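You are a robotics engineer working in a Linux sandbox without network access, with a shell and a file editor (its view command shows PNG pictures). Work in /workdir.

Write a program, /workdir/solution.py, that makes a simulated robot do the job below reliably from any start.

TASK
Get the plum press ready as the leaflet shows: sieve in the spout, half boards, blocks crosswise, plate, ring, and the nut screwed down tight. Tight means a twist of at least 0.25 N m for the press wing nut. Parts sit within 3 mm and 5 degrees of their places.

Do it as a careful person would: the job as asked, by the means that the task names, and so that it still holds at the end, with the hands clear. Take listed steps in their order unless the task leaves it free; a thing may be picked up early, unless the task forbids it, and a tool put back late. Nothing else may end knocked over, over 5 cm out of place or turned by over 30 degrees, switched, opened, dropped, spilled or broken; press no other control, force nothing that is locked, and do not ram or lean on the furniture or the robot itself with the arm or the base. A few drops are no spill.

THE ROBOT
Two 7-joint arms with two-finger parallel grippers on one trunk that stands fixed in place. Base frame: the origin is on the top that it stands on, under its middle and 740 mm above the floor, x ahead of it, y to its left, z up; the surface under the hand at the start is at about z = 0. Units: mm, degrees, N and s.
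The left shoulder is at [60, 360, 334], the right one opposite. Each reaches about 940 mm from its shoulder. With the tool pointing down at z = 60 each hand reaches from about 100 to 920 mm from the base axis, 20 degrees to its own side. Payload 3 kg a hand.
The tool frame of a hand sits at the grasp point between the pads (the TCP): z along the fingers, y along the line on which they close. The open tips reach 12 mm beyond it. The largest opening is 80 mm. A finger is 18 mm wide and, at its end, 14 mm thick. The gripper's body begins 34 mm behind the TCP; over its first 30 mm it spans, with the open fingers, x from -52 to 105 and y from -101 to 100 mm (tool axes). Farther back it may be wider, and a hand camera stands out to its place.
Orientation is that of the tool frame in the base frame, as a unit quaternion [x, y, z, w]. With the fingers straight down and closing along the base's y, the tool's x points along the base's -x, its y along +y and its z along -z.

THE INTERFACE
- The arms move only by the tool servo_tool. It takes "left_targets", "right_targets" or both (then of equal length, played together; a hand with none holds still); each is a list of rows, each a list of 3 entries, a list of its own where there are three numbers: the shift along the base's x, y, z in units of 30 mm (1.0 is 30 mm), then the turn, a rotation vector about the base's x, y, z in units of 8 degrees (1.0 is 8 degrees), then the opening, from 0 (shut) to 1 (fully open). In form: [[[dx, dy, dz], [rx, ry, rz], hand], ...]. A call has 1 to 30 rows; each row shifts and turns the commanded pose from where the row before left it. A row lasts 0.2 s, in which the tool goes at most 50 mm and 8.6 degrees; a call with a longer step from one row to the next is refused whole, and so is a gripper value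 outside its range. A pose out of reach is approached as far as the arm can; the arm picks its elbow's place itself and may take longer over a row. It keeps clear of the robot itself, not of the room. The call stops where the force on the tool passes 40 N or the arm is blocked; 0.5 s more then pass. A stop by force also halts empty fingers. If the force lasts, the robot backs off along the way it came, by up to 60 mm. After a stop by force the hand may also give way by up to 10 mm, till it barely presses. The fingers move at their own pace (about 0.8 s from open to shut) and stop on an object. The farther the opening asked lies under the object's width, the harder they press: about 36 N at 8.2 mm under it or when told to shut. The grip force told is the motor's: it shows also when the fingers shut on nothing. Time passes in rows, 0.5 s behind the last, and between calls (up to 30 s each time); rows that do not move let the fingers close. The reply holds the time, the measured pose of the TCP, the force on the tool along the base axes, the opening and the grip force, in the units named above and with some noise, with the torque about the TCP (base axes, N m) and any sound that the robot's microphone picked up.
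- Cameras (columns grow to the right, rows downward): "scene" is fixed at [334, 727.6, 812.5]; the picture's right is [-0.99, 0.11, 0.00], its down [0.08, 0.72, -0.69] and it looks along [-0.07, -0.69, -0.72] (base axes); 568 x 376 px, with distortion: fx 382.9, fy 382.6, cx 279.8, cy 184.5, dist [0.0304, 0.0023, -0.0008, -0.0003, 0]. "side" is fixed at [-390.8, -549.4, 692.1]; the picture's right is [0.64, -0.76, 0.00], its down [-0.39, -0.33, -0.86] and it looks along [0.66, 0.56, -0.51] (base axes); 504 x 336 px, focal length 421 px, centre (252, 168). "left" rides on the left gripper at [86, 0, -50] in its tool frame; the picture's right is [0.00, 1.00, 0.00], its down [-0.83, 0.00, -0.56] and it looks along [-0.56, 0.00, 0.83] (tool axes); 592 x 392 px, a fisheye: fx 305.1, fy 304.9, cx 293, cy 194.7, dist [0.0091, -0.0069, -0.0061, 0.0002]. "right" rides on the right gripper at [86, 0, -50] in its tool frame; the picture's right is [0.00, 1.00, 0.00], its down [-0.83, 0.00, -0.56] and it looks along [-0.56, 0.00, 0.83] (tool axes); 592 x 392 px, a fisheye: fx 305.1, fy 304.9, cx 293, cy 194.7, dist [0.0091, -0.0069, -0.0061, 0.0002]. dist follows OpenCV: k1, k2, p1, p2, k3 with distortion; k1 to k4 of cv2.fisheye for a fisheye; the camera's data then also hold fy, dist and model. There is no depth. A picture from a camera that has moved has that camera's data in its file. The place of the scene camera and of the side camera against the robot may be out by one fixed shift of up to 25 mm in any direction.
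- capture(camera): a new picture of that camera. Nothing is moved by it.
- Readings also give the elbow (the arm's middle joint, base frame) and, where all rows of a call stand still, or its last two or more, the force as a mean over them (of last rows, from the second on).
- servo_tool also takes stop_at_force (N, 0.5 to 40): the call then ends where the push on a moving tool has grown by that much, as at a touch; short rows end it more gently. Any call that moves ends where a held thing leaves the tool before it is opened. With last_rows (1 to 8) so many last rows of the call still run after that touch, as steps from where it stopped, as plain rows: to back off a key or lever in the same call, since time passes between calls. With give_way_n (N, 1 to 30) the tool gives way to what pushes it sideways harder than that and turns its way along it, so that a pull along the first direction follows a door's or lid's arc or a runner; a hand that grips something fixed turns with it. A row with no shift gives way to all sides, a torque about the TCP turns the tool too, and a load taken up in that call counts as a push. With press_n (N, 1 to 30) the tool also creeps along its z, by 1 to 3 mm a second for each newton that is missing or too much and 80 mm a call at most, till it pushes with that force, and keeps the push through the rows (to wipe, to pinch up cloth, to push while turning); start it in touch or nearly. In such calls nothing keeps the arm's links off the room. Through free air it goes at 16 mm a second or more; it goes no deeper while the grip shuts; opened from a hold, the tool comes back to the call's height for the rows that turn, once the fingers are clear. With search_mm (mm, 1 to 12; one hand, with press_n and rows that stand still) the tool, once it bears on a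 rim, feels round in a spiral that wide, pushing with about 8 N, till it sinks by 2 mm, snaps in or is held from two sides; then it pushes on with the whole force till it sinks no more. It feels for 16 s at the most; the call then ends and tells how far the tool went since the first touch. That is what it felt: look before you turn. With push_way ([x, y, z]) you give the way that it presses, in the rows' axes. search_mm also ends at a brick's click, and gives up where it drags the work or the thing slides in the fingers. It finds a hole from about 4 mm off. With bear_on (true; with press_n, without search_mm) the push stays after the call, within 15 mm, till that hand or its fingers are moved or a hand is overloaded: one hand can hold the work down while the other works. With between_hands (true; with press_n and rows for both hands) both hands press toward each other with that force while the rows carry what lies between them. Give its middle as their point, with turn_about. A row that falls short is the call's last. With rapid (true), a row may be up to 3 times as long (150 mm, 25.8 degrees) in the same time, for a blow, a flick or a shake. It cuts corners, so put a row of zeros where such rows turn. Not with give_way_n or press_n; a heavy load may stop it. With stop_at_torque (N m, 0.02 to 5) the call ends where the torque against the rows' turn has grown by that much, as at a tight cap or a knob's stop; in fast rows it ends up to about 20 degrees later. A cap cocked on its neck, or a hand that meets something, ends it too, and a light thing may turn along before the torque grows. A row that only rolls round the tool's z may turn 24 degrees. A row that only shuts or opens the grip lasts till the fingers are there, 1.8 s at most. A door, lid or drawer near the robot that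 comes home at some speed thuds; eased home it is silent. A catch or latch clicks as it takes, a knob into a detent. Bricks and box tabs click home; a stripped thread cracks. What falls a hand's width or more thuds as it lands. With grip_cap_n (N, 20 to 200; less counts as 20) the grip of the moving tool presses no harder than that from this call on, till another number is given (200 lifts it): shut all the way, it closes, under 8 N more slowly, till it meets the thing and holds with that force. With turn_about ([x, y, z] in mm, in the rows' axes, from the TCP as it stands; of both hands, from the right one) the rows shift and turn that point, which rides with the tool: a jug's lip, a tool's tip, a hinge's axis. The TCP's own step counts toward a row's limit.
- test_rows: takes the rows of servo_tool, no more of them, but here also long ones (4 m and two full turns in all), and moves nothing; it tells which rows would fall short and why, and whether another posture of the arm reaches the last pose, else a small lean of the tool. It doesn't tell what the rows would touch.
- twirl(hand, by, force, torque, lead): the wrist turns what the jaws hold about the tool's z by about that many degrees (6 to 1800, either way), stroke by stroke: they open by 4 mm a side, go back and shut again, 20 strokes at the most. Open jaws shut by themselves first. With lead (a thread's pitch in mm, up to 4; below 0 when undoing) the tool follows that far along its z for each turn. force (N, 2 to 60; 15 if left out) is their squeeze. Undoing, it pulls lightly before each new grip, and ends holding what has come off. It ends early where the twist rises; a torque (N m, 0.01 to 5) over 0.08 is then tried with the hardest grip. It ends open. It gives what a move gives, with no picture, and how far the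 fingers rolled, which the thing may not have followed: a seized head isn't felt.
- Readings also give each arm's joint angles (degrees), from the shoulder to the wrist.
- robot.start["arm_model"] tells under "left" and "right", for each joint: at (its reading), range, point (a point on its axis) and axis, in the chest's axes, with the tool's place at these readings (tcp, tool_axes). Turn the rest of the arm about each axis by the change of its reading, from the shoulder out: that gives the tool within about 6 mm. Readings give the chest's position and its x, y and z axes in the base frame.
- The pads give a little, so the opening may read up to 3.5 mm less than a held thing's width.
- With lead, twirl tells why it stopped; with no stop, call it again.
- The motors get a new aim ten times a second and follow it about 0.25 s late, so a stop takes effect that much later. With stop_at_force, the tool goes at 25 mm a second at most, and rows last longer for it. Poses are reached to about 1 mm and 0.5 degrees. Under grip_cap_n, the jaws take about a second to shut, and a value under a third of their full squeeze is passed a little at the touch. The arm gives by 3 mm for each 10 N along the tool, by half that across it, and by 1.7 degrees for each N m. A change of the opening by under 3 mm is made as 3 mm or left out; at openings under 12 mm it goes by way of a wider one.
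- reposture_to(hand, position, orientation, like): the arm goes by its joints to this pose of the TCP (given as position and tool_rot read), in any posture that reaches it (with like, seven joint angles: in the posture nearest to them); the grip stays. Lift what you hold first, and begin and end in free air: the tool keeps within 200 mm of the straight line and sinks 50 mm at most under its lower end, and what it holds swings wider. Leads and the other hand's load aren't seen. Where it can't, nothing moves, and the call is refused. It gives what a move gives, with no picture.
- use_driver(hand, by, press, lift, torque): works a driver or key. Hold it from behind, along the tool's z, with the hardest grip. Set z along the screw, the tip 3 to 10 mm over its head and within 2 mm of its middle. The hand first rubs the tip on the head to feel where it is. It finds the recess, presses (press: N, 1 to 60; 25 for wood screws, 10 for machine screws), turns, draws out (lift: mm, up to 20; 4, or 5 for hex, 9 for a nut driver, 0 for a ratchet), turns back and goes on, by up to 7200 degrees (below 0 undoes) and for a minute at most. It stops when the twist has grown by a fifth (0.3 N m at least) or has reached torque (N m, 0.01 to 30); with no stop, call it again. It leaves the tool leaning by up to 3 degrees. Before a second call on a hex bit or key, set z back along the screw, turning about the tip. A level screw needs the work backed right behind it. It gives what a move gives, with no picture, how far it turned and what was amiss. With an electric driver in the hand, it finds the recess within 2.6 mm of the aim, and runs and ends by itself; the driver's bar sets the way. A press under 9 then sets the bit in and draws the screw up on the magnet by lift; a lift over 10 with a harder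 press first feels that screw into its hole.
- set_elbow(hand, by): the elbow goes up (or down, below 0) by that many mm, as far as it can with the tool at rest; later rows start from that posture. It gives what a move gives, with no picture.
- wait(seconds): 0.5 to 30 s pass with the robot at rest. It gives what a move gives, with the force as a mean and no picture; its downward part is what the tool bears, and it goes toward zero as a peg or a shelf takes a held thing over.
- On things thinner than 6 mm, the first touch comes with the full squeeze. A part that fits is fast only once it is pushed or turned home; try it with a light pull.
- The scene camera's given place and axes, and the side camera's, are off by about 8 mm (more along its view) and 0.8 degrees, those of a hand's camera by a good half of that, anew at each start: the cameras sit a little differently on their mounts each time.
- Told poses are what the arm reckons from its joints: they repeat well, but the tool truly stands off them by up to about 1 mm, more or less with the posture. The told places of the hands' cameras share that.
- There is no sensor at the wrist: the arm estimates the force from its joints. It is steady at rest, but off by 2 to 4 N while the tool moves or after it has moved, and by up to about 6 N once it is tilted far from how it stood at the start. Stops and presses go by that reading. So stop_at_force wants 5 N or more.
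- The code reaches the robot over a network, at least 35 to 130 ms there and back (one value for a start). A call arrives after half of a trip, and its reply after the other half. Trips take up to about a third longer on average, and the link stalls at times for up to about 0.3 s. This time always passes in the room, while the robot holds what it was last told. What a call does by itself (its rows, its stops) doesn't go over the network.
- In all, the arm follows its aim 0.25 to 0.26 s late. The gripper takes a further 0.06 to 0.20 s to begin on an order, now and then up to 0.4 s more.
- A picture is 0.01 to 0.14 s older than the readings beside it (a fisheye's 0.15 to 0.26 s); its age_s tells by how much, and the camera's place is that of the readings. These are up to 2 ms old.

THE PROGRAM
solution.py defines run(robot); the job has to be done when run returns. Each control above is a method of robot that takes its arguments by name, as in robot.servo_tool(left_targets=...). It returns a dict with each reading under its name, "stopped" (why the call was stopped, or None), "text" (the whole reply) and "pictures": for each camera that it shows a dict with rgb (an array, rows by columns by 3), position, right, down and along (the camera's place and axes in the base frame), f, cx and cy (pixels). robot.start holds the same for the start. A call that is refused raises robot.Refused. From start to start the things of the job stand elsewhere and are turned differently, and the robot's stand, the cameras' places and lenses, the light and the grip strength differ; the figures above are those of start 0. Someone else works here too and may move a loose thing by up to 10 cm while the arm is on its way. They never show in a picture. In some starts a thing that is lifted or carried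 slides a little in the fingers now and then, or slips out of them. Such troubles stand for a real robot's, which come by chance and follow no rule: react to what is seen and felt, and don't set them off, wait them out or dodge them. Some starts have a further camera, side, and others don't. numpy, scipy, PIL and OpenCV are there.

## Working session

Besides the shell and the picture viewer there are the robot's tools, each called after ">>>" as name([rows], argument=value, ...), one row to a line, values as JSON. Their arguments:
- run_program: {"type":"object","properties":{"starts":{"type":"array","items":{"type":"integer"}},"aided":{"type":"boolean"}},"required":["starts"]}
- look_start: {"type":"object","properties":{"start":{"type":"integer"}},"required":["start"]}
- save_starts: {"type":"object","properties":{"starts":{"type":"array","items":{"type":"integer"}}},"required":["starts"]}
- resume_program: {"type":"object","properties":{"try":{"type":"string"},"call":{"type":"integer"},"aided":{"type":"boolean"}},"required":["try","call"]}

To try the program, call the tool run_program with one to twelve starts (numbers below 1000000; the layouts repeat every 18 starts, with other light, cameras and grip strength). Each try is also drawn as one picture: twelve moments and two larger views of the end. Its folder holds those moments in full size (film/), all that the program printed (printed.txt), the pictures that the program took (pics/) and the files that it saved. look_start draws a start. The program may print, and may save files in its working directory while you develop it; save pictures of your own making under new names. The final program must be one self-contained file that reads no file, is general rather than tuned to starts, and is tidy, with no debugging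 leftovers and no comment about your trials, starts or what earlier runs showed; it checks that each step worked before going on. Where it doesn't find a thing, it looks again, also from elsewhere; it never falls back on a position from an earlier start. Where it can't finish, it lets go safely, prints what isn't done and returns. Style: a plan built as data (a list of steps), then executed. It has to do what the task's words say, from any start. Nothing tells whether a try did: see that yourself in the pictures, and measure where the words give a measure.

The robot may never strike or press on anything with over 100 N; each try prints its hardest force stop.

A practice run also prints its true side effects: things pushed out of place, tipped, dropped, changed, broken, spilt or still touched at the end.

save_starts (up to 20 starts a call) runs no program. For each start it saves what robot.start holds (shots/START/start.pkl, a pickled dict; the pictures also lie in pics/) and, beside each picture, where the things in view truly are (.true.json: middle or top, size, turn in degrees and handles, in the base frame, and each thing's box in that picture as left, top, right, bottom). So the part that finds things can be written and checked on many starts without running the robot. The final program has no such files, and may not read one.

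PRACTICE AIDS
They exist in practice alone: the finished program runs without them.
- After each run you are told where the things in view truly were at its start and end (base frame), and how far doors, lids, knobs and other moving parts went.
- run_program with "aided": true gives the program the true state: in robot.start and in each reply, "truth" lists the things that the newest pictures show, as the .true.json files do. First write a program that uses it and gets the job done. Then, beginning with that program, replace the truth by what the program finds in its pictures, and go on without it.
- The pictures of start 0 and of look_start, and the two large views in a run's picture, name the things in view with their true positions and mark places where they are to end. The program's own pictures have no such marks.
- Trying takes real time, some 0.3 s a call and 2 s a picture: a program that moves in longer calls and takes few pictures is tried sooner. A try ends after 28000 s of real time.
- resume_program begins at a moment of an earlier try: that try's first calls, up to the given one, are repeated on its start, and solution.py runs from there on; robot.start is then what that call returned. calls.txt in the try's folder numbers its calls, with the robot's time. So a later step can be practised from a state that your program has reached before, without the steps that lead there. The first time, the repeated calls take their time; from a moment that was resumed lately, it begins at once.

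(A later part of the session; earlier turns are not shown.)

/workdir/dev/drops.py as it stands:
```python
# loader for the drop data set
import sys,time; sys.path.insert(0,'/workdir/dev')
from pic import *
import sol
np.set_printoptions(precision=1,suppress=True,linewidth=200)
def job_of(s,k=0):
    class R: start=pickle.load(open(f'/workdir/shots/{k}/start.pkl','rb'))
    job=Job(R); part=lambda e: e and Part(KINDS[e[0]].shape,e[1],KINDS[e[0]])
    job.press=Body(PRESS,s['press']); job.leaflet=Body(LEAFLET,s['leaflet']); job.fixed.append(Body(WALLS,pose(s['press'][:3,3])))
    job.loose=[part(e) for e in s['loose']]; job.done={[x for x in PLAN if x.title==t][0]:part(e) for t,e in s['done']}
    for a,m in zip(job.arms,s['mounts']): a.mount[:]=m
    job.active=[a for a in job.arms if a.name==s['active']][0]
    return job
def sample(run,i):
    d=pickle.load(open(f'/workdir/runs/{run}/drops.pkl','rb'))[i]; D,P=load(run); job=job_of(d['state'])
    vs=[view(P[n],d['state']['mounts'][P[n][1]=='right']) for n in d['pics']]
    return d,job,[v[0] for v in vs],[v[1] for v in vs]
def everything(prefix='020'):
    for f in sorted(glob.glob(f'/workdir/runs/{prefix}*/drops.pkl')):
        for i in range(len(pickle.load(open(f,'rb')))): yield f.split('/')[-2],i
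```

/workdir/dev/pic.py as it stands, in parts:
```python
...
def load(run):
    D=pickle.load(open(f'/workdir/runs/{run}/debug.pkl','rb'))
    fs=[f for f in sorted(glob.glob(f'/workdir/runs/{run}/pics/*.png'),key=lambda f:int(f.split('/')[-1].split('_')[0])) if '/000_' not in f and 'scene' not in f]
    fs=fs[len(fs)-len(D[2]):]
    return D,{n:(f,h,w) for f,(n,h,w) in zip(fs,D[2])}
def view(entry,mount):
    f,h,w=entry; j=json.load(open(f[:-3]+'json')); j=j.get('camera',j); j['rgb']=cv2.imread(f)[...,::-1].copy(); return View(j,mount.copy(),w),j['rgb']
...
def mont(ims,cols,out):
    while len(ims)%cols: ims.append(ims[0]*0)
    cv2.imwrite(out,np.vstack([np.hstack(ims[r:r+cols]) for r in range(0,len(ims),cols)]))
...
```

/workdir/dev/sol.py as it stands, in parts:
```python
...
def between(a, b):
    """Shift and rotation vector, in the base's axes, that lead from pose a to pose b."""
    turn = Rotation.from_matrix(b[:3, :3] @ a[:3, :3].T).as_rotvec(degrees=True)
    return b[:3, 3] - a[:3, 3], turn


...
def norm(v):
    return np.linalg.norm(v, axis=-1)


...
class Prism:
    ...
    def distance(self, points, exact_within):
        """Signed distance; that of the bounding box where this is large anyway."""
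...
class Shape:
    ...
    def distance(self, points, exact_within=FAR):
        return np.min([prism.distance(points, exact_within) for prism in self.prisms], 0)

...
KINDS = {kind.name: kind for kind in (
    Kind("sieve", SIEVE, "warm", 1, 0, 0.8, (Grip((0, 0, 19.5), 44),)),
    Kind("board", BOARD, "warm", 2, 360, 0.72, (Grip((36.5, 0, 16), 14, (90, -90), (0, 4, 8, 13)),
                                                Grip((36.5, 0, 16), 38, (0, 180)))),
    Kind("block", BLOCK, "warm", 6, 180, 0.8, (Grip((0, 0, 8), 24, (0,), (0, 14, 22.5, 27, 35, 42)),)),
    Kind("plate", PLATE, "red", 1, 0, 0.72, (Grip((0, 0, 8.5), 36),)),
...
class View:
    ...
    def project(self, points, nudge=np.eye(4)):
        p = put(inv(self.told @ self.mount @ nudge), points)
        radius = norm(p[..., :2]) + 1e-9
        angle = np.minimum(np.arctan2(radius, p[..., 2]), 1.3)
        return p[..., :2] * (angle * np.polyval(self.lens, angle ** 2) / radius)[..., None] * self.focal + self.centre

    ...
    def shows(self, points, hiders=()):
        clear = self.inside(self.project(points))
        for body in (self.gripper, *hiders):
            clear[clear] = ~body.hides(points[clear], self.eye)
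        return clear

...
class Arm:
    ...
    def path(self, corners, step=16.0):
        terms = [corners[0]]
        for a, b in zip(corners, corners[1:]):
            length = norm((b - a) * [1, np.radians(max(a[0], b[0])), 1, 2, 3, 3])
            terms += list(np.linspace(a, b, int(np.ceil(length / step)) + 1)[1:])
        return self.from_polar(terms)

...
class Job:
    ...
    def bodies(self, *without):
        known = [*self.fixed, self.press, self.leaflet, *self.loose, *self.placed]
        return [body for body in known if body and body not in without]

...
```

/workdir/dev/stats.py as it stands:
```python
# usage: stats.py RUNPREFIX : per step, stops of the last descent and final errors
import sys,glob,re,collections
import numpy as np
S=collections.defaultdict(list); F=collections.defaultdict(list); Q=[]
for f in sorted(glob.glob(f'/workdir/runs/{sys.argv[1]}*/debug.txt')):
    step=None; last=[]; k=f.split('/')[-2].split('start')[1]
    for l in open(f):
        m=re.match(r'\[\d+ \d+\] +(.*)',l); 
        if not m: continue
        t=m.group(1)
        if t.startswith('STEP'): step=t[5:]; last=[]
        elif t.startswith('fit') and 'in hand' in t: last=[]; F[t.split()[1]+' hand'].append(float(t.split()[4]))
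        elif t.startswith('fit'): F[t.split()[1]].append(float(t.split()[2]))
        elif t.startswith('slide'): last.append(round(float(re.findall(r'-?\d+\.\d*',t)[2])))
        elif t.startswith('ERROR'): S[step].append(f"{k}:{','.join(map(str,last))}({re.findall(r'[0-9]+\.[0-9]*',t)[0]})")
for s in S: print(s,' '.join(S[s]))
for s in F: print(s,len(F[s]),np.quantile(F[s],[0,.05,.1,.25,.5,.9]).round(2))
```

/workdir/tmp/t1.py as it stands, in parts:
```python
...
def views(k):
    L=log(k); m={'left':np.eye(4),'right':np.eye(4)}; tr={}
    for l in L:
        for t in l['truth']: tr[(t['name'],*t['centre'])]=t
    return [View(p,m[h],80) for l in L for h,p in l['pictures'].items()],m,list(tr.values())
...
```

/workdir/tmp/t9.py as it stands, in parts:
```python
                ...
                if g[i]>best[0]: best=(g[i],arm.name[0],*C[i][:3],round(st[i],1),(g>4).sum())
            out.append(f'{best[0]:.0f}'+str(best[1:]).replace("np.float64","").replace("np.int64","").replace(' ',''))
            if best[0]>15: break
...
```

```bash
cd /workdir && for s in 33 34; do echo == $s; grep -B9 "not caught" runs/021_start$s/debug.txt | cut -c1-170; done; echo == 18; grep -B9 "did not go in" runs/021_start18/debug.txt | cut -c1-170
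```

```text
== 33
[191 281]   ERROR block [0.4 0.2] [ 0.2 -0.3  0.1]
[191 281] STEP layer 1, block 2
[194 290]   jaws 37.0 -> 37.2 F [-0.8  3.3  1.7]
[194 290]   travel left [354. -37.  68.  59.  45.  -0.] err [-0.8 -0.  -0.  -0.3  0.1  0. ] q [  9.  19.  14. 142.  32.  58.  20.]
[194 290]   REACH left [354. -37.  23.  59.  45.  -0.] opening 37.0
[196 291]    fit block  1.00 moved [0.1 0.8 0.1 0.  0.  0.2] at [319.5 137.5   0.1]  pic 196
[198 294]   slide left err [0.1 0.2 0.  0.2 0.1 0.1] F [-1.1  4.8  0.1] w 37.2 None
[199 296]   jaws 0 -> 0.0 F [-1.1  4.8  0.1]
[200 297]   jaws 37.0 -> 37.0 F [-1.   4.8  0. ]
[201 298] SETBACK Setback('the block was not caught')
== 34
[208 389]   ERROR block [0.7 0.2] [ 0.1  0.7 -0.2]
[208 389] STEP layer 1, block 2
[211 399]   jaws 37.0 -> 37.4 F [ 0.3  1.4 -2.4]
[211 399]   travel left [408. -27.  68.  29.  38.   0.] err [ 0.4 -0.   0.7  0.1  0.4  0.2] q [ 17.  24.   4. 128.  15.  64.  13.]
[211 399]   REACH left [408. -27.  23.  29.  38.   0.] opening 37.0
[213 400]    fit block  0.94 moved [-0.6  0.9  0.1  0.   0.   0.2] at [402.  177.2   0.1]  pic 213
[215 403]   slide left err [-0.9  0.5 -0.3  0.2 -0.3 -0.1] F [ 0.8  1.5 -0.6] w 37.4 None
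[216 404]   jaws 0 -> 0.0 F [ 0.7  1.7 -0.6]
[217 406]   jaws 37.0 -> 37.1 F [ 0.8  1.6 -0.6]
[218 408] SETBACK Setback('the block was not caught')
== 18
[345 548]    fit press  0.53 moved [ 3.2  1.9 -0.3  0.   0.   0.2] at [303.3   2.   -0.3]  pic 345
[347 549]   STOPPED servo_tool stopped in row 7 (right hand): the force on the tool changed by as much as was asked; the commanded pose now lies on the row's line, as far
[347 551]   slide right err [-0.4  0.6 47.8  0.2 -0.3  0. ] F [-1.6  1.7 -3.9] w 35.3 stopped in row 7 (right hand): the force on the tool changed by as much as was asked
[348 551]   STOPPED servo_tool stopped in row 3 (right hand): the force on the tool changed by as much as was asked; the commanded pose now lies on the row's line, as far
[348 552]   slide right err [-0.3  0.6 45.6  0.2 -0.3  0. ] F [-0.8  1.3 -5.6] w 35.0 stopped in row 3 (right hand): the force on the tool changed by as much as was asked
[349 552]   STOPPED servo_tool stopped in row 3 (right hand): the force on the tool changed by as much as was asked; the commanded pose now lies on the row's line, as far
[349 553]   slide right err [-0.7  0.8 43.9  0.   0.2 -0. ] F [-0.8  1.5 -5.6] w 34.7 stopped in row 3 (right hand): the force on the tool changed by as much as was asked
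[350 553]   STOPPED servo_tool stopped in row 3 (right hand): the force on the tool changed by as much as was asked; the commanded pose now lies on the row's line, as far
[350 554]   slide right err [-0.6  1.  43.6  0.1  0.5  0. ] F [-3.9  2.9 -6. ] w 34.7 stopped in row 3 (right hand): the force on the tool changed by as much as was asked
[351 556] SETBACK Setback('the plate did not go in')
```

```bash
cd /workdir && python dev/pic.py 021_start22 tmp/m.png 2 1.4 307 313 318 330 && awk '/STEP plate/{f=1} f' runs/021_start18/debug.txt | grep -E "fit|travel" | head -14 | cut -c1-150
```

```text
[321 523]   travel left [324.  34. 400. -34.  20.   0.] err [-0.1  0.7 -0.7 -0.1  0.3  0.2] q [-10. -32. -15. 136. -15.  94. -20.]
[324 527]   travel right [176.  -9.  68. -21.  52.   0.] err [-0.   0.5 -0.3 -0.1  0.1  0. ] q [-13.  10.  -5. 161.  12.  61.   2.]
[326 528]    fit plate  0.88 moved [-0.6 -0.1 -0.3  0.   0.   0. ] at [ 229.4 -385.3   -0.3]  pic 326
[332 535]    fit plate in hand 0.95 moved [-0.3 -0.3  0.4 -0.2 -0.4  0. ] at [ 228.7 -385.9   44.6] pic 332 
[334 541]   travel right [437.  56. 317.   4.  52.  -0.] err [-0.1  0.   0.4  0.  -0.1  0. ] q [ 29.  19.  32. 101.  -7. 116.   5.]
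[336 542]    fit plate in hand 0.85 moved [-1.2 -0.  -0.1 -0.2  0.4 -0.3] at [298.9  -0.  295. ] pic 336 
[336 542]    fit press  0.61 moved [-0.1  1.2 -0.3  0.   0.   0.1] at [300.    1.2  -0.3]  pic 336
[339 544]    fit plate in hand 0.85 moved [ 0.4  0.3  0.2  0.2 -0.3  0.2] at [300.1   1.9 294.4] pic 339 
[339 544]    fit press  0.81 moved [-0.8 -0.2  0.   0.   0.   0. ] at [299.3  -0.1   0. ]  pic 339
[342 546]    fit plate in hand 0.83 moved [-0.2 -0.2 -0.4 -0.1  0.1 -0. ] at [299.8  -0.  294.4] pic 342 
[342 546]    fit press  0.54 moved [ 2.   1.6 -0.3  0.   0.   0.1] at [302.1   1.7  -0.3]  pic 342
[345 548]    fit plate in hand 0.78 moved [-0.2  0.1  0.3  0.1  0.   0. ] at [301.7   1.4 294.4] pic 345 
[345 548]    fit press  0.53 moved [ 3.2  1.9 -0.3  0.   0.   0.2] at [303.3   2.   -0.3]  pic 345
[353 557]   travel right [437.  56. 317.   4.  52.  -0.] err [-0.3  0.3  0.4  0.  -0.3 -0.2] q [ 29.  19.  32. 101.  -7. 116.   5.]
```

View /workdir/tmp/m.png

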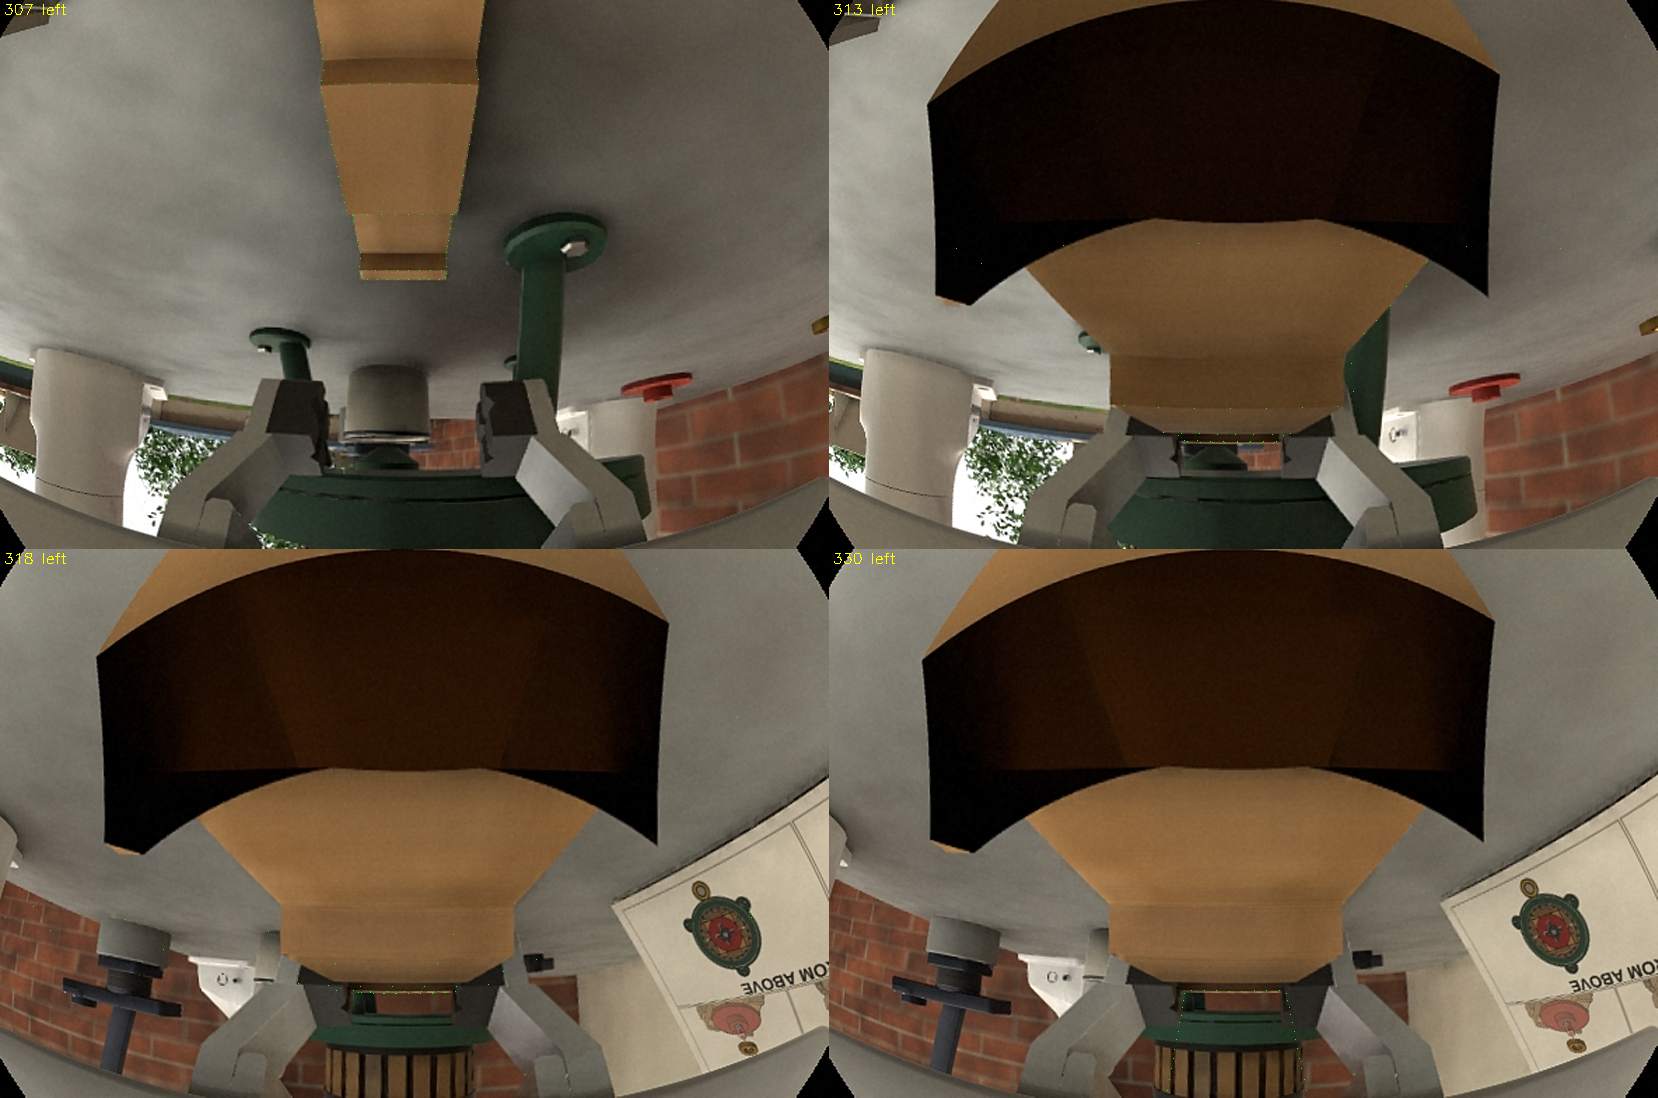

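```bash
cd /workdir && cat > tmp/t22.py <<'EOF'
import sys; sys.path.insert(0,'/workdir/dev')
from drops import *
import collections
R=collections.defaultdict(list)
for f in sorted(glob.glob('runs/021_*/debug.pkl')):
    D=pickle.load(open(f,'rb'))
    for n,nm,p0,p1,fit,m in D[0]:
        st=[s for s in D[1] if s[0]<=n]
        if nm=='press' and st and len(st)>0 and n>st[0][0]:
            sh=between(p0,p1)[0]; R[st[-1][1].split(',')[0].replace('far ','').replace('near ','')].append((fit,norm(sh[:2]),f.split('/')[1],n))
for k,v in R.items():
    a=np.array([x[:2] for x in v]); print(k,len(a),'fit',np.quantile(a[:,0],[0,.1,.5]).round(2)*100,'move',np.quantile(a[:,1],[.5,.9,1]), [(round(x[0],2),round(x[1],1),x[2][9:],x[3]) for x in v if x[1]>1.8])
EOF
python tmp/t22.py | sed 's/np.float64//g'; python dev/stats.py 021 | cut -c1-220
```

```text
sieve in the spout 18 fit [87. 89. 90.] move [0.8 1.6 2. ] [((0.93), (2.0), '21', 70), ((0.93), (1.9), '21', 73)]
half board 80 fit [79. 83. 89.] move [0.6 1.4 2. ] [((0.92), (2.0), '21', 79), ((0.85), (1.9), '21', 95)]
layer 1 77 fit [78. 84. 88.] move [0.3 0.7 1.2] []
layer 2 70 fit [78. 81. 87.] move [0.4 0.6 1.2] []
layer 3 68 fit [80. 84. 89.] move [0.5 1.1 2.2] [((0.89), (2.2), '21', 309), ((0.88), (2.1), '21', 312), ((0.89), (2.2), '21', 315)]
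plate 27 fit [53. 66. 88.] move [0.8 2.  3.7] [((0.54), (2.6), '18', 342), ((0.53), (3.7), '18', 345), ((0.91), (2.1), '21', 321), ((0.88), (1.9), '21', 339)]
ring 23 fit [85. 87. 89.] move [0.9 1.8 2. ] [((0.88), (2.0), '21', 345), ((0.92), (1.9), '21', 360), ((0.91), (2.0), '21', 363)]
nut on the spindle 23 fit [83. 86. 89.] move [0.9 1.8 2. ] [((0.88), (1.9), '21', 369), ((0.88), (2.0), '21', 384), ((0.92), (2.0), '21', 387)]
nut screwed down tight 16 fit [86. 86. 90.] move [0.9 2.  2.3] [((0.91), (2.2), '21', 393), ((0.9), (2.3), '21', 398)]
hands clear 8 fit [87. 88. 92.] move [0.8 1.8 2.3] [((0.92), (2.3), '21', 467)]
sieve in the spout 18:1(0.3) 19:1(0.5) 21:1(0.6) 22:1(0.3) 25:1(1.3) 29:2(0.8) 30:2(0.4) 33:1(0.5) 34:1(0.4) 35:1(0.6)
far half board 18:1(0.7) 19:2(0.5) 21:2(1.3) 22:1(0.6) 25:2(1.3) 29:3,3(0.6) 30:2(0.7) 33:2(0.8) 34:0(0.3) 35:1(0.2)
near half board 18:1(2.4) 19:1(0.3) 21:1(0.6) 22:1(1.1) 25:1(0.4) 29:1(0.9) 30:1(1.2) 33:1(0.8) 34:1(0.9) 35:1(0.5)
layer 1, block 1 18:0(1.1) 19:1(0.6) 21:2(0.3) 22:1(0.6) 25:1(1.2) 29:1(0.3) 30:1(0.9) 33:1(0.4) 34:1(0.7) 35:1(0.3)
layer 1, block 2 18:1(0.4) 19:1(0.2) 21:2(0.6) 22:1(0.2) 25:1(0.7) 29:1(0.7) 30:0(0.6) 33:1(0.9) 34:1(0.4) 35:2(0.7)
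layer 2, block 1 18:1(0.3) 19:1(0.8) 21:2(0.4) 22:1(0.7) 25:1(0.6) 29:1(0.5) 30:1(0.1) 33:1(1.3) 34:2(1.1) 35:1(1.)
layer 2, block 2 18:1(0.6) 19:1(0.4) 21:2(0.1) 22:1(0.6) 25:1(0.4) 29:2(0.2) 30:2(0.7) 33:1(0.4) 34:2(1.3) 35:1(0.2)
layer 3, block 1 18:1(0.5) 19:1(0.2) 21:2(1.) 22:0(1.) 25:1(0.7) 29:1(0.6) 30:1(0.1) 33:2(0.7) 34:1(0.8) 35:1(0.3)
layer 3, block 2 18:1(0.1) 19:1(1.3) 21:1(0.3) 25:1(0.7) 29:1(0.3) 33:2,2(0.6) 34:1(0.4) 35:3,3(0.8)
plate 18:1(0.6) 19:0(1.2) 21:1(1.) 25:1(0.7) 29:0(1.2) 33:1(0.7) 34:0(1.1) 35:0(0.9)
ring 18:2(1.1) 19:0(0.4) 21:1(0.3) 25:1(0.3) 29:0(0.7) 33:1(0.5) 34:1(0.8) 35:0(0.3)
nut on the spindle 18:1(1.) 19:2(0.6) 21:2(0.6) 25:1(0.7) 29:1(0.3) 33:1(0.6) 34:1(0.4) 35:1(0.9)
press 470 [0.53 0.81 0.83 0.87 0.89 0.93]
leaflet 60 [0.03 0.08 0.1  0.28 0.38 0.76]
sieve 20 [0.85 0.86 0.89 0.92 0.98 1.  ]
sieve hand 28 [0.84 0.89 0.91 0.94 0.96 1.  ]
board 53 [0.07 0.69 0.83 0.91 0.94 0.98]
board hand 91 [0.68 0.76 0.78 0.83 0.89 0.95]
block 155 [0.06 0.41 0.48 0.91 0.94 0.99]
block hand 226 [0.56 0.81 0.82 0.87 0.9  0.96]
plate 16 [0.77 0.79 0.8  0.82 0.86 0.9 ]
plate hand 27 [0.78 0.84 0.85 0.88 0.91 0.95]
ring 17 [0.71 0.76 0.78 0.81 0.84 0.95]
ring hand 24 [0.65 0.67 0.69 0.71 0.76 0.81]
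nut 32 [0.55 0.6  0.64 0.7  0.75 0.81]
nut hand 23 [0.6  0.6  0.61 0.66 0.71 0.85]
```

```bash
cd /workdir && cat > tmp/t23.py <<'EOF'
import sys; sys.path.insert(0,'/workdir/dev')
from drops import *
for f in sorted(glob.glob('runs/020_*/drops.pkl')):
    print(f.split('/')[1][9:],end=': ')
    for i,d in enumerate(pickle.load(open(f,'rb'))):
        print(f"{i}{d['kind']}[h{d['lost'][2,3]:.0f}]",' '.join(f"z{e['centre'][2]:.0f}t{e['tilt']:.0f}d{norm((np.array(e['centre'])-d['spot'])[:2]):.0f}" for e in d['new']),end='; ')
    print()
print(d['new'])
EOF
python tmp/t23.py
```

```text
0: 0block[h296] z225t4d37; 1block[h79] z12t90d31; 2plate[h318] z11t0d49; 3ring[h178] z5t0d2; 4nut[h321] z12t0d122; 5nut[h321] z12t0d0; 
1: 0block[h294] z206t9d34; 1block[h232] z11t0d8; 2block[h274] z11t180d39; 3plate[h294] z14t4d150; 4plate[h294] z14t4d0; 5ring[h295] z5t0d80; 6nut[h322] z12t0d134; 7nut[h322] z12t0d0; 
11: 0block[h300] z12t90d183 z11t0d327; 1block[h300] z12t90d0 z11t0d207; 2block[h317] z11t0d51 z11t180d7; 3plate[h307] z11t0d15; 4ring[h325] z5t0d86; 5nut[h294] z12t0d61; 
15: 0ring[h295] z225t174d39; 1nut[h173] z12t180d43; 
16: 0block[h294] z11t0d152; 1block[h294] z11t0d0; 2block[h135] z11t0d0; 3block[h154] z12t90d35; 4plate[h306] z11t0d63; 5ring[h266] z5t0d27; 6nut[h294] z12t180d409; 7nut[h294] z12t180d0; 
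17: 0block[h295] z11t0d259 z11t180d329; 1block[h295] z11t0d0 z11t180d385; 2block[h297] z11t0d23; 3plate[h316] z11t0d68; 4ring[h295] z5t180d119; 5ring[h295] z5t180d0; 6nut[h321] z12t180d65; 
2: 0ring[h295] z5t180d122; 1ring[h295] z5t180d0; 2nut[h234] z12t180d67; 
3: 0block[h294] z12t90d261; 1block[h294] z12t90d0; 2block[h146] z11t0d2; 3block[h225] z11t0d17; 4block[h319] z11t0d88; 5block[h116] z11t0d53; 6plate[h316] z11t0d9; 7ring[h294] z5t0d45; 8nut[h321] z12t0d33; 
4: 0plate[h317] z11t0d61; 1ring[h295] z101t54d86; 2nut[h295] z12t0d95; 
7: 0block[h295] z11t0d147 z198t85d25; 1block[h295] z11t0d0 z198t85d172; 2block[h233] z12t90d130; 3block[h233] z12t90d0; 4block[h317] z12t90d29; 5block[h295] z11t0d13; 6plate[h315] z14t5d148; 7plate[h315] z14t5d0; 8ring[h294] z5t0d56; 
[{'name': 'thrust ring', 'centre': [328.0, -56.0, 5.0], 'size': [34.0, 34.0, 9.0], 'yaw': -108.0, 'tilt': 0, 'foot_top_z': [0.0, 9.0]}]
```

```bash
cd /workdir && cat > tmp/st.py <<'EOF'
import sys; sys.path.insert(0,'/workdir/dev')
from drops import *
def relief(views, top=300.0, F=260.0, N=400, win=2.0):
    """plane sweep"""
    u=(np.arange(N)-(N-1)/2)/F
    rays=np.stack([*np.meshgrid(u,u),-np.ones((N,N))],-1)
    def straight(view):
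        pts=view.eye+300*rays
        im=view.sample(view.contrast,pts)
        im=im-cv2.GaussianBlur(im,(0,0),3)
        ok=view.shows(pts[::4,::4].reshape(-1,3)).reshape(N//4,N//4)
        ok=cv2.erode(np.kron(ok,np.ones((4,4),np.uint8)),np.ones((11,11)))
        return np.dstack([im,ok]).astype(np.float32)
    ims=[straight(v) for v in views]
    eye=views[0].eye
    depths=1/np.linspace(1/(eye[2]+12),1/max(eye[2]-top,120),130)
    vol=[]
    for d in depths:
        cs=[]
        for v,im in zip(views[1:],ims[1:]):
            off=eye-v.eye; dd=d-off[2]; s=d/dd; t=(N-1)/2*(1-s)+F*off[:2]/dd
            w=cv2.warpAffine(im,np.array([[s,0,t[0]],[0,s,t[1]]]),(N,N),flags=cv2.INTER_LINEAR|cv2.WARP_INVERSE_MAP)
            a,b=ims[0][...,:3],w[...,:3]
            g=lambda x: cv2.GaussianBlur(x,(0,0),win)
            ab=g(np.einsum('ijk,ijk->ij',a,b)); aa=g(np.einsum('ijk,ijk->ij',a,a)+np.einsum('ijk,ijk->ij',b,b))/2
            cs.append(ab/(aa+EPS)*w[...,3])
        vol.append((np.maximum(cs[0],cs[2])+np.maximum(cs[1],cs[3]))/2*0.7+0.3*sum(cs)/4)
    vol=np.array(vol)
    k=vol.argmax(0); best=vol.max(0)
    far=np.abs(np.arange(len(depths))[:,None,None]-k)>4
    second=np.where(far,vol,-1).max(0)
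    kk=np.clip(k,1,len(depths)-2); a,b,c=(np.take_along_axis(vol,(kk+i)[None],0)[0] for i in (-1,0,1))
    kk=kk+np.clip(0.5*(a-c)/(a-2*b+c-1e-6),-1,1)
    d=1/np.interp(kk,np.arange(len(depths)),1/depths)
    return eye+d[...,None]*rays,best*ims[0][...,3],best-second
EPS=1.0
if __name__=='__main__':
    out=[]
    for r,i in (('0',0),('7',0),('11',1)):
        d,job,vs,rgb=sample('020_start'+r,i); t=time.time(); P,best,marg=relief(vs); print(time.time()-t)
        im=vs[0].sample(rgb[0],P)[...,::-1].astype(np.uint8)
        ok=(best>0.5)&(marg>0.1)
        z=cv2.applyColorMap(np.clip((P[...,2]+10)*255/300,0,255).astype(np.uint8),cv2.COLORMAP_TURBO)*ok[...,None].astype(np.uint8)
        gap=np.min([np.abs(b.distance(P.reshape(-1,3))) for b in job.bodies()]+[np.abs(P.reshape(-1,3)[:,2])],0).reshape(ok.shape)
        res=im*((gap>4)&ok)[...,None].astype(np.uint8)
        out+=[im,z,res,cv2.cvtColor(np.clip(best*255,0,255).astype(np.uint8),cv2.COLOR_GRAY2BGR)]
    mont(out,4,'tmp/m.png')
EOF
python tmp/st.py
```

```text
2.2041265964508057
2.19577693939209
2.2509994506835938
```

View /workdir/tmp/m.png

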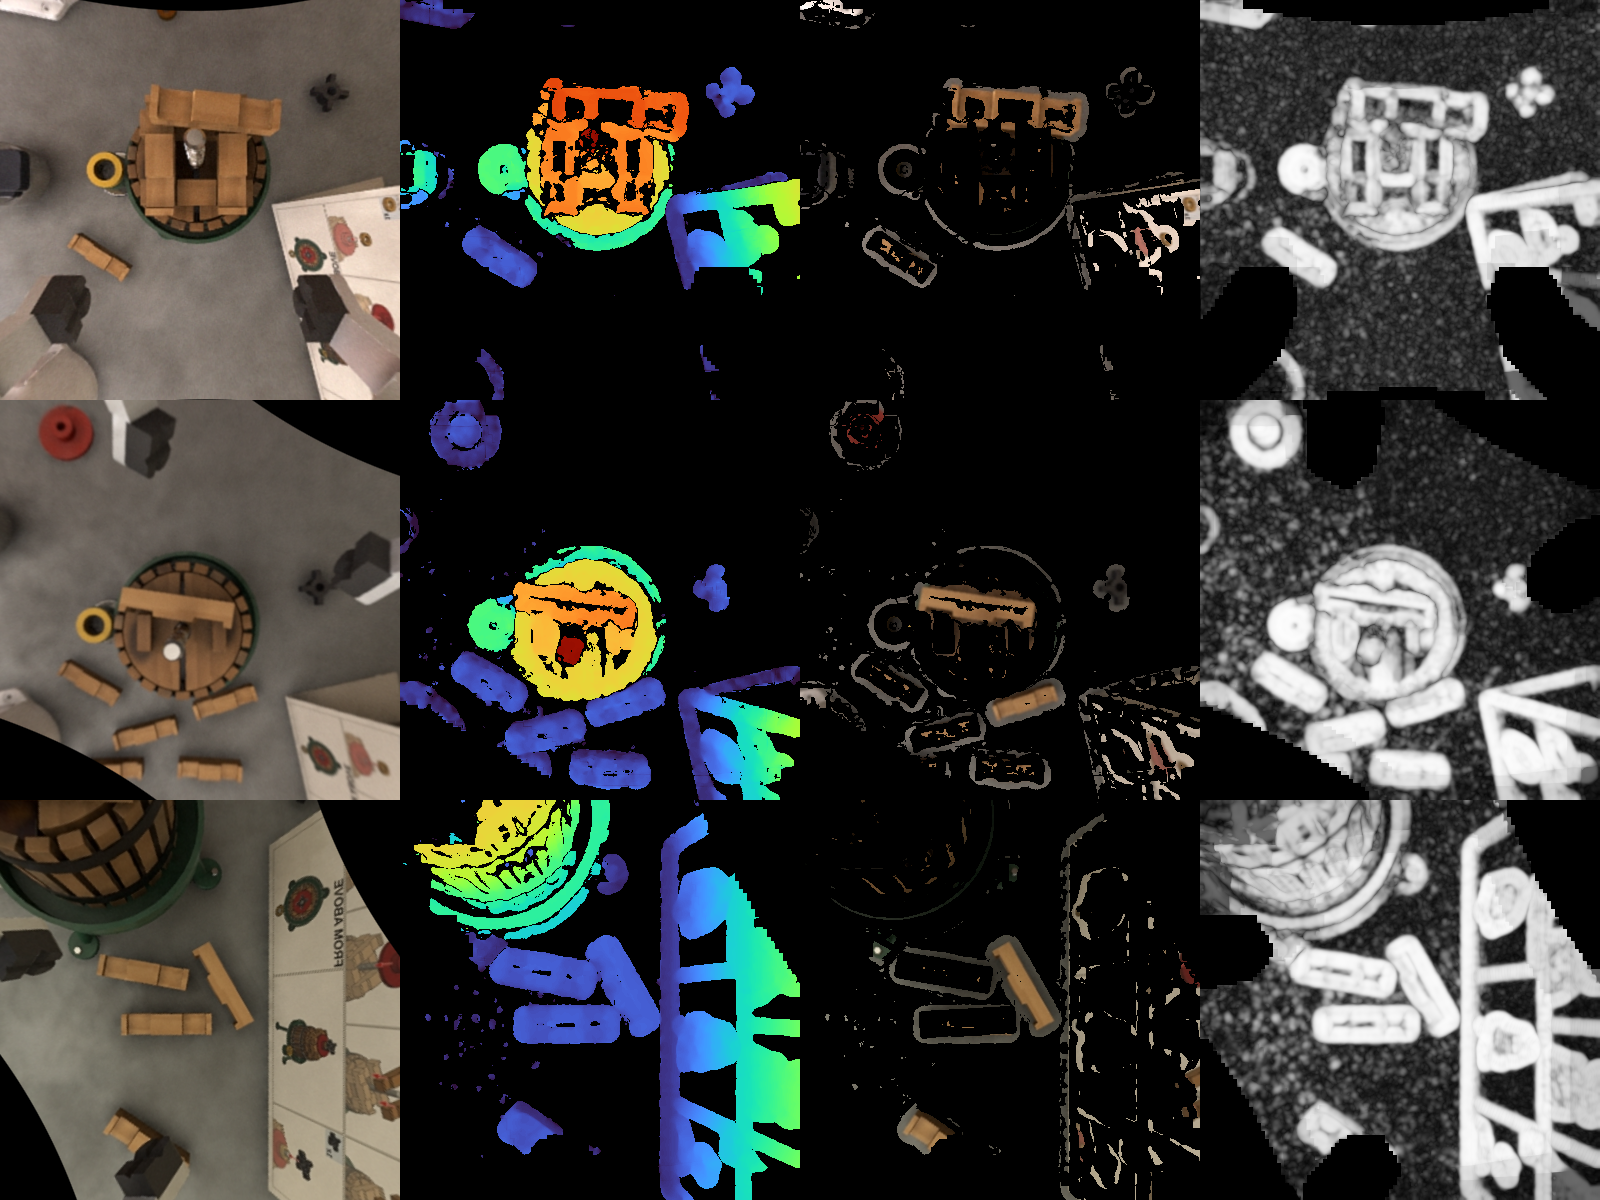

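```bash
cd /workdir && cat > tmp/st2.py <<'EOF'
import sys; sys.path.insert(0,'/workdir/dev')
from drops import *
from scipy.spatial import cKDTree
def edge_cloud(views, F=300.0, N=480):
    u=(np.arange(N)-(N-1)/2)/F
    rays=np.stack([*np.meshgrid(u,u),-np.ones((N,N))],-1)
    def straight(view):
        pts=view.eye+300*rays
        im=view.sample(view.contrast,pts)
        ok=view.shows(pts[::4,::4].reshape(-1,3)).reshape(N//4,N//4)
        ok=cv2.erode(np.kron(ok,np.ones((4,4),np.uint8)),np.ones((11,11)))
        return im,np.dstack([im-cv2.GaussianBlur(im,(0,0),2.5),ok]).astype(np.float32)
    raw,ims=zip(*[straight(v) for v in views])
    sm=cv2.GaussianBlur(raw[0],(0,0),0.9)
    edge=(cv2.Canny(*[(8*cv2.Sobel(sm,-1,*o)).astype(np.int16) for o in ((1,0),(0,1))],100,160,L2gradient=True)>0)&(ims[0][...,3]>0)
    eye=views[0].eye
    depths=1/np.linspace(1/(eye[2]+12),1/max(eye[2]-300,110),150)
    vol=[]
    g=lambda x: cv2.GaussianBlur(x,(0,0),WIN)[edge]
    for d in depths:
        cs=[]
        for v,im in zip(views[1:],ims[1:]):
            off=eye-v.eye; dd=d-off[2]; s=d/dd; t=(N-1)/2*(1-s)+F*off[:2]/dd
            w=cv2.warpAffine(im,np.array([[s,0,t[0]],[0,s,t[1]]]),(N,N),flags=cv2.INTER_LINEAR|cv2.WARP_INVERSE_MAP)
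            a,b=ims[0][...,:3],w[...,:3]
            ab=g(np.einsum('ijk,ijk->ij',a,b)); aa=g(np.einsum('ijk,ijk->ij',a,a)+np.einsum('ijk,ijk->ij',b,b))/2
            cs.append(ab/(aa+0.5)*w[...,3][edge])
        vol.append((np.maximum(cs[0],cs[2])+np.maximum(cs[1],cs[3]))/2*0.7+0.3*sum(cs)/4)
    vol=np.array(vol)
    k=vol.argmax(0); best=vol.max(0)
    far=np.abs(np.arange(len(depths))[:,None]-k)>5
    second=np.where(far,vol,-1).max(0)
    kk=np.clip(k,1,len(depths)-2); a,b,c=(np.take_along_axis(vol,(kk+i)[None],0)[0] for i in (-1,0,1))
    kk=kk+np.clip(0.5*(a-c)/(a-2*b+c-1e-6),-1,1)
    d=1/np.interp(kk,np.arange(len(depths)),1/depths)
    return (eye+d[...,None]*rays[edge])[(best>0.55)&(best-second>0.05)]
WIN=1.8
def residual(job,vs,P,kind):
    gap=np.min([b.distance(P) for b in job.bodies()]+[P[:,2]],0)
    col=vs[0].sample(cv2.dilate(vs[0].colours[kind.colour].astype(np.float32),np.ones((5,5))),P[None])[0]
    return (gap>3)&(col>0.5)
if __name__=='__main__':
    out=[]
    for r,i in (('0',0),('1',0),('7',0),('11',1),('15',0),('4',1),('1',4),('16',7)):
        d,job,vs,rgb=sample('020_start'+r,i); t=time.time(); P=edge_cloud(vs); m=residual(job,vs,P,KINDS[d['kind']]); print(time.time()-t,len(P),m.sum())
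        im=(rgb[0][...,::-1]//2).copy()
        px=vs[0].project(P).round().astype(int); c=cv2.applyColorMap(np.clip((P[:,2:]+10)*255/300,0,255).astype(np.uint8),cv2.COLORMAP_TURBO)[:,0]
        im[px[:,1],px[:,0]]=150; im[px[m,1],px[m,0]]=c[m]
        out.append(cv2.resize(im[20:-40,130:-130],None,fx=1.4,fy=1.4,interpolation=cv2.INTER_NEAREST))
    mont(out,4,'tmp/m.png')
EOF
python tmp/st2.py
```

```text
3.393688201904297 6561 830
3.3111236095428467 9545 1858
3.215144157409668 7647 1006
3.6166226863861084 12229 1048
3.404040813446045 6421 2685
3.285109281539917 4743 535
3.3497934341430664 6091 520
3.1130096912384033 686 278
```

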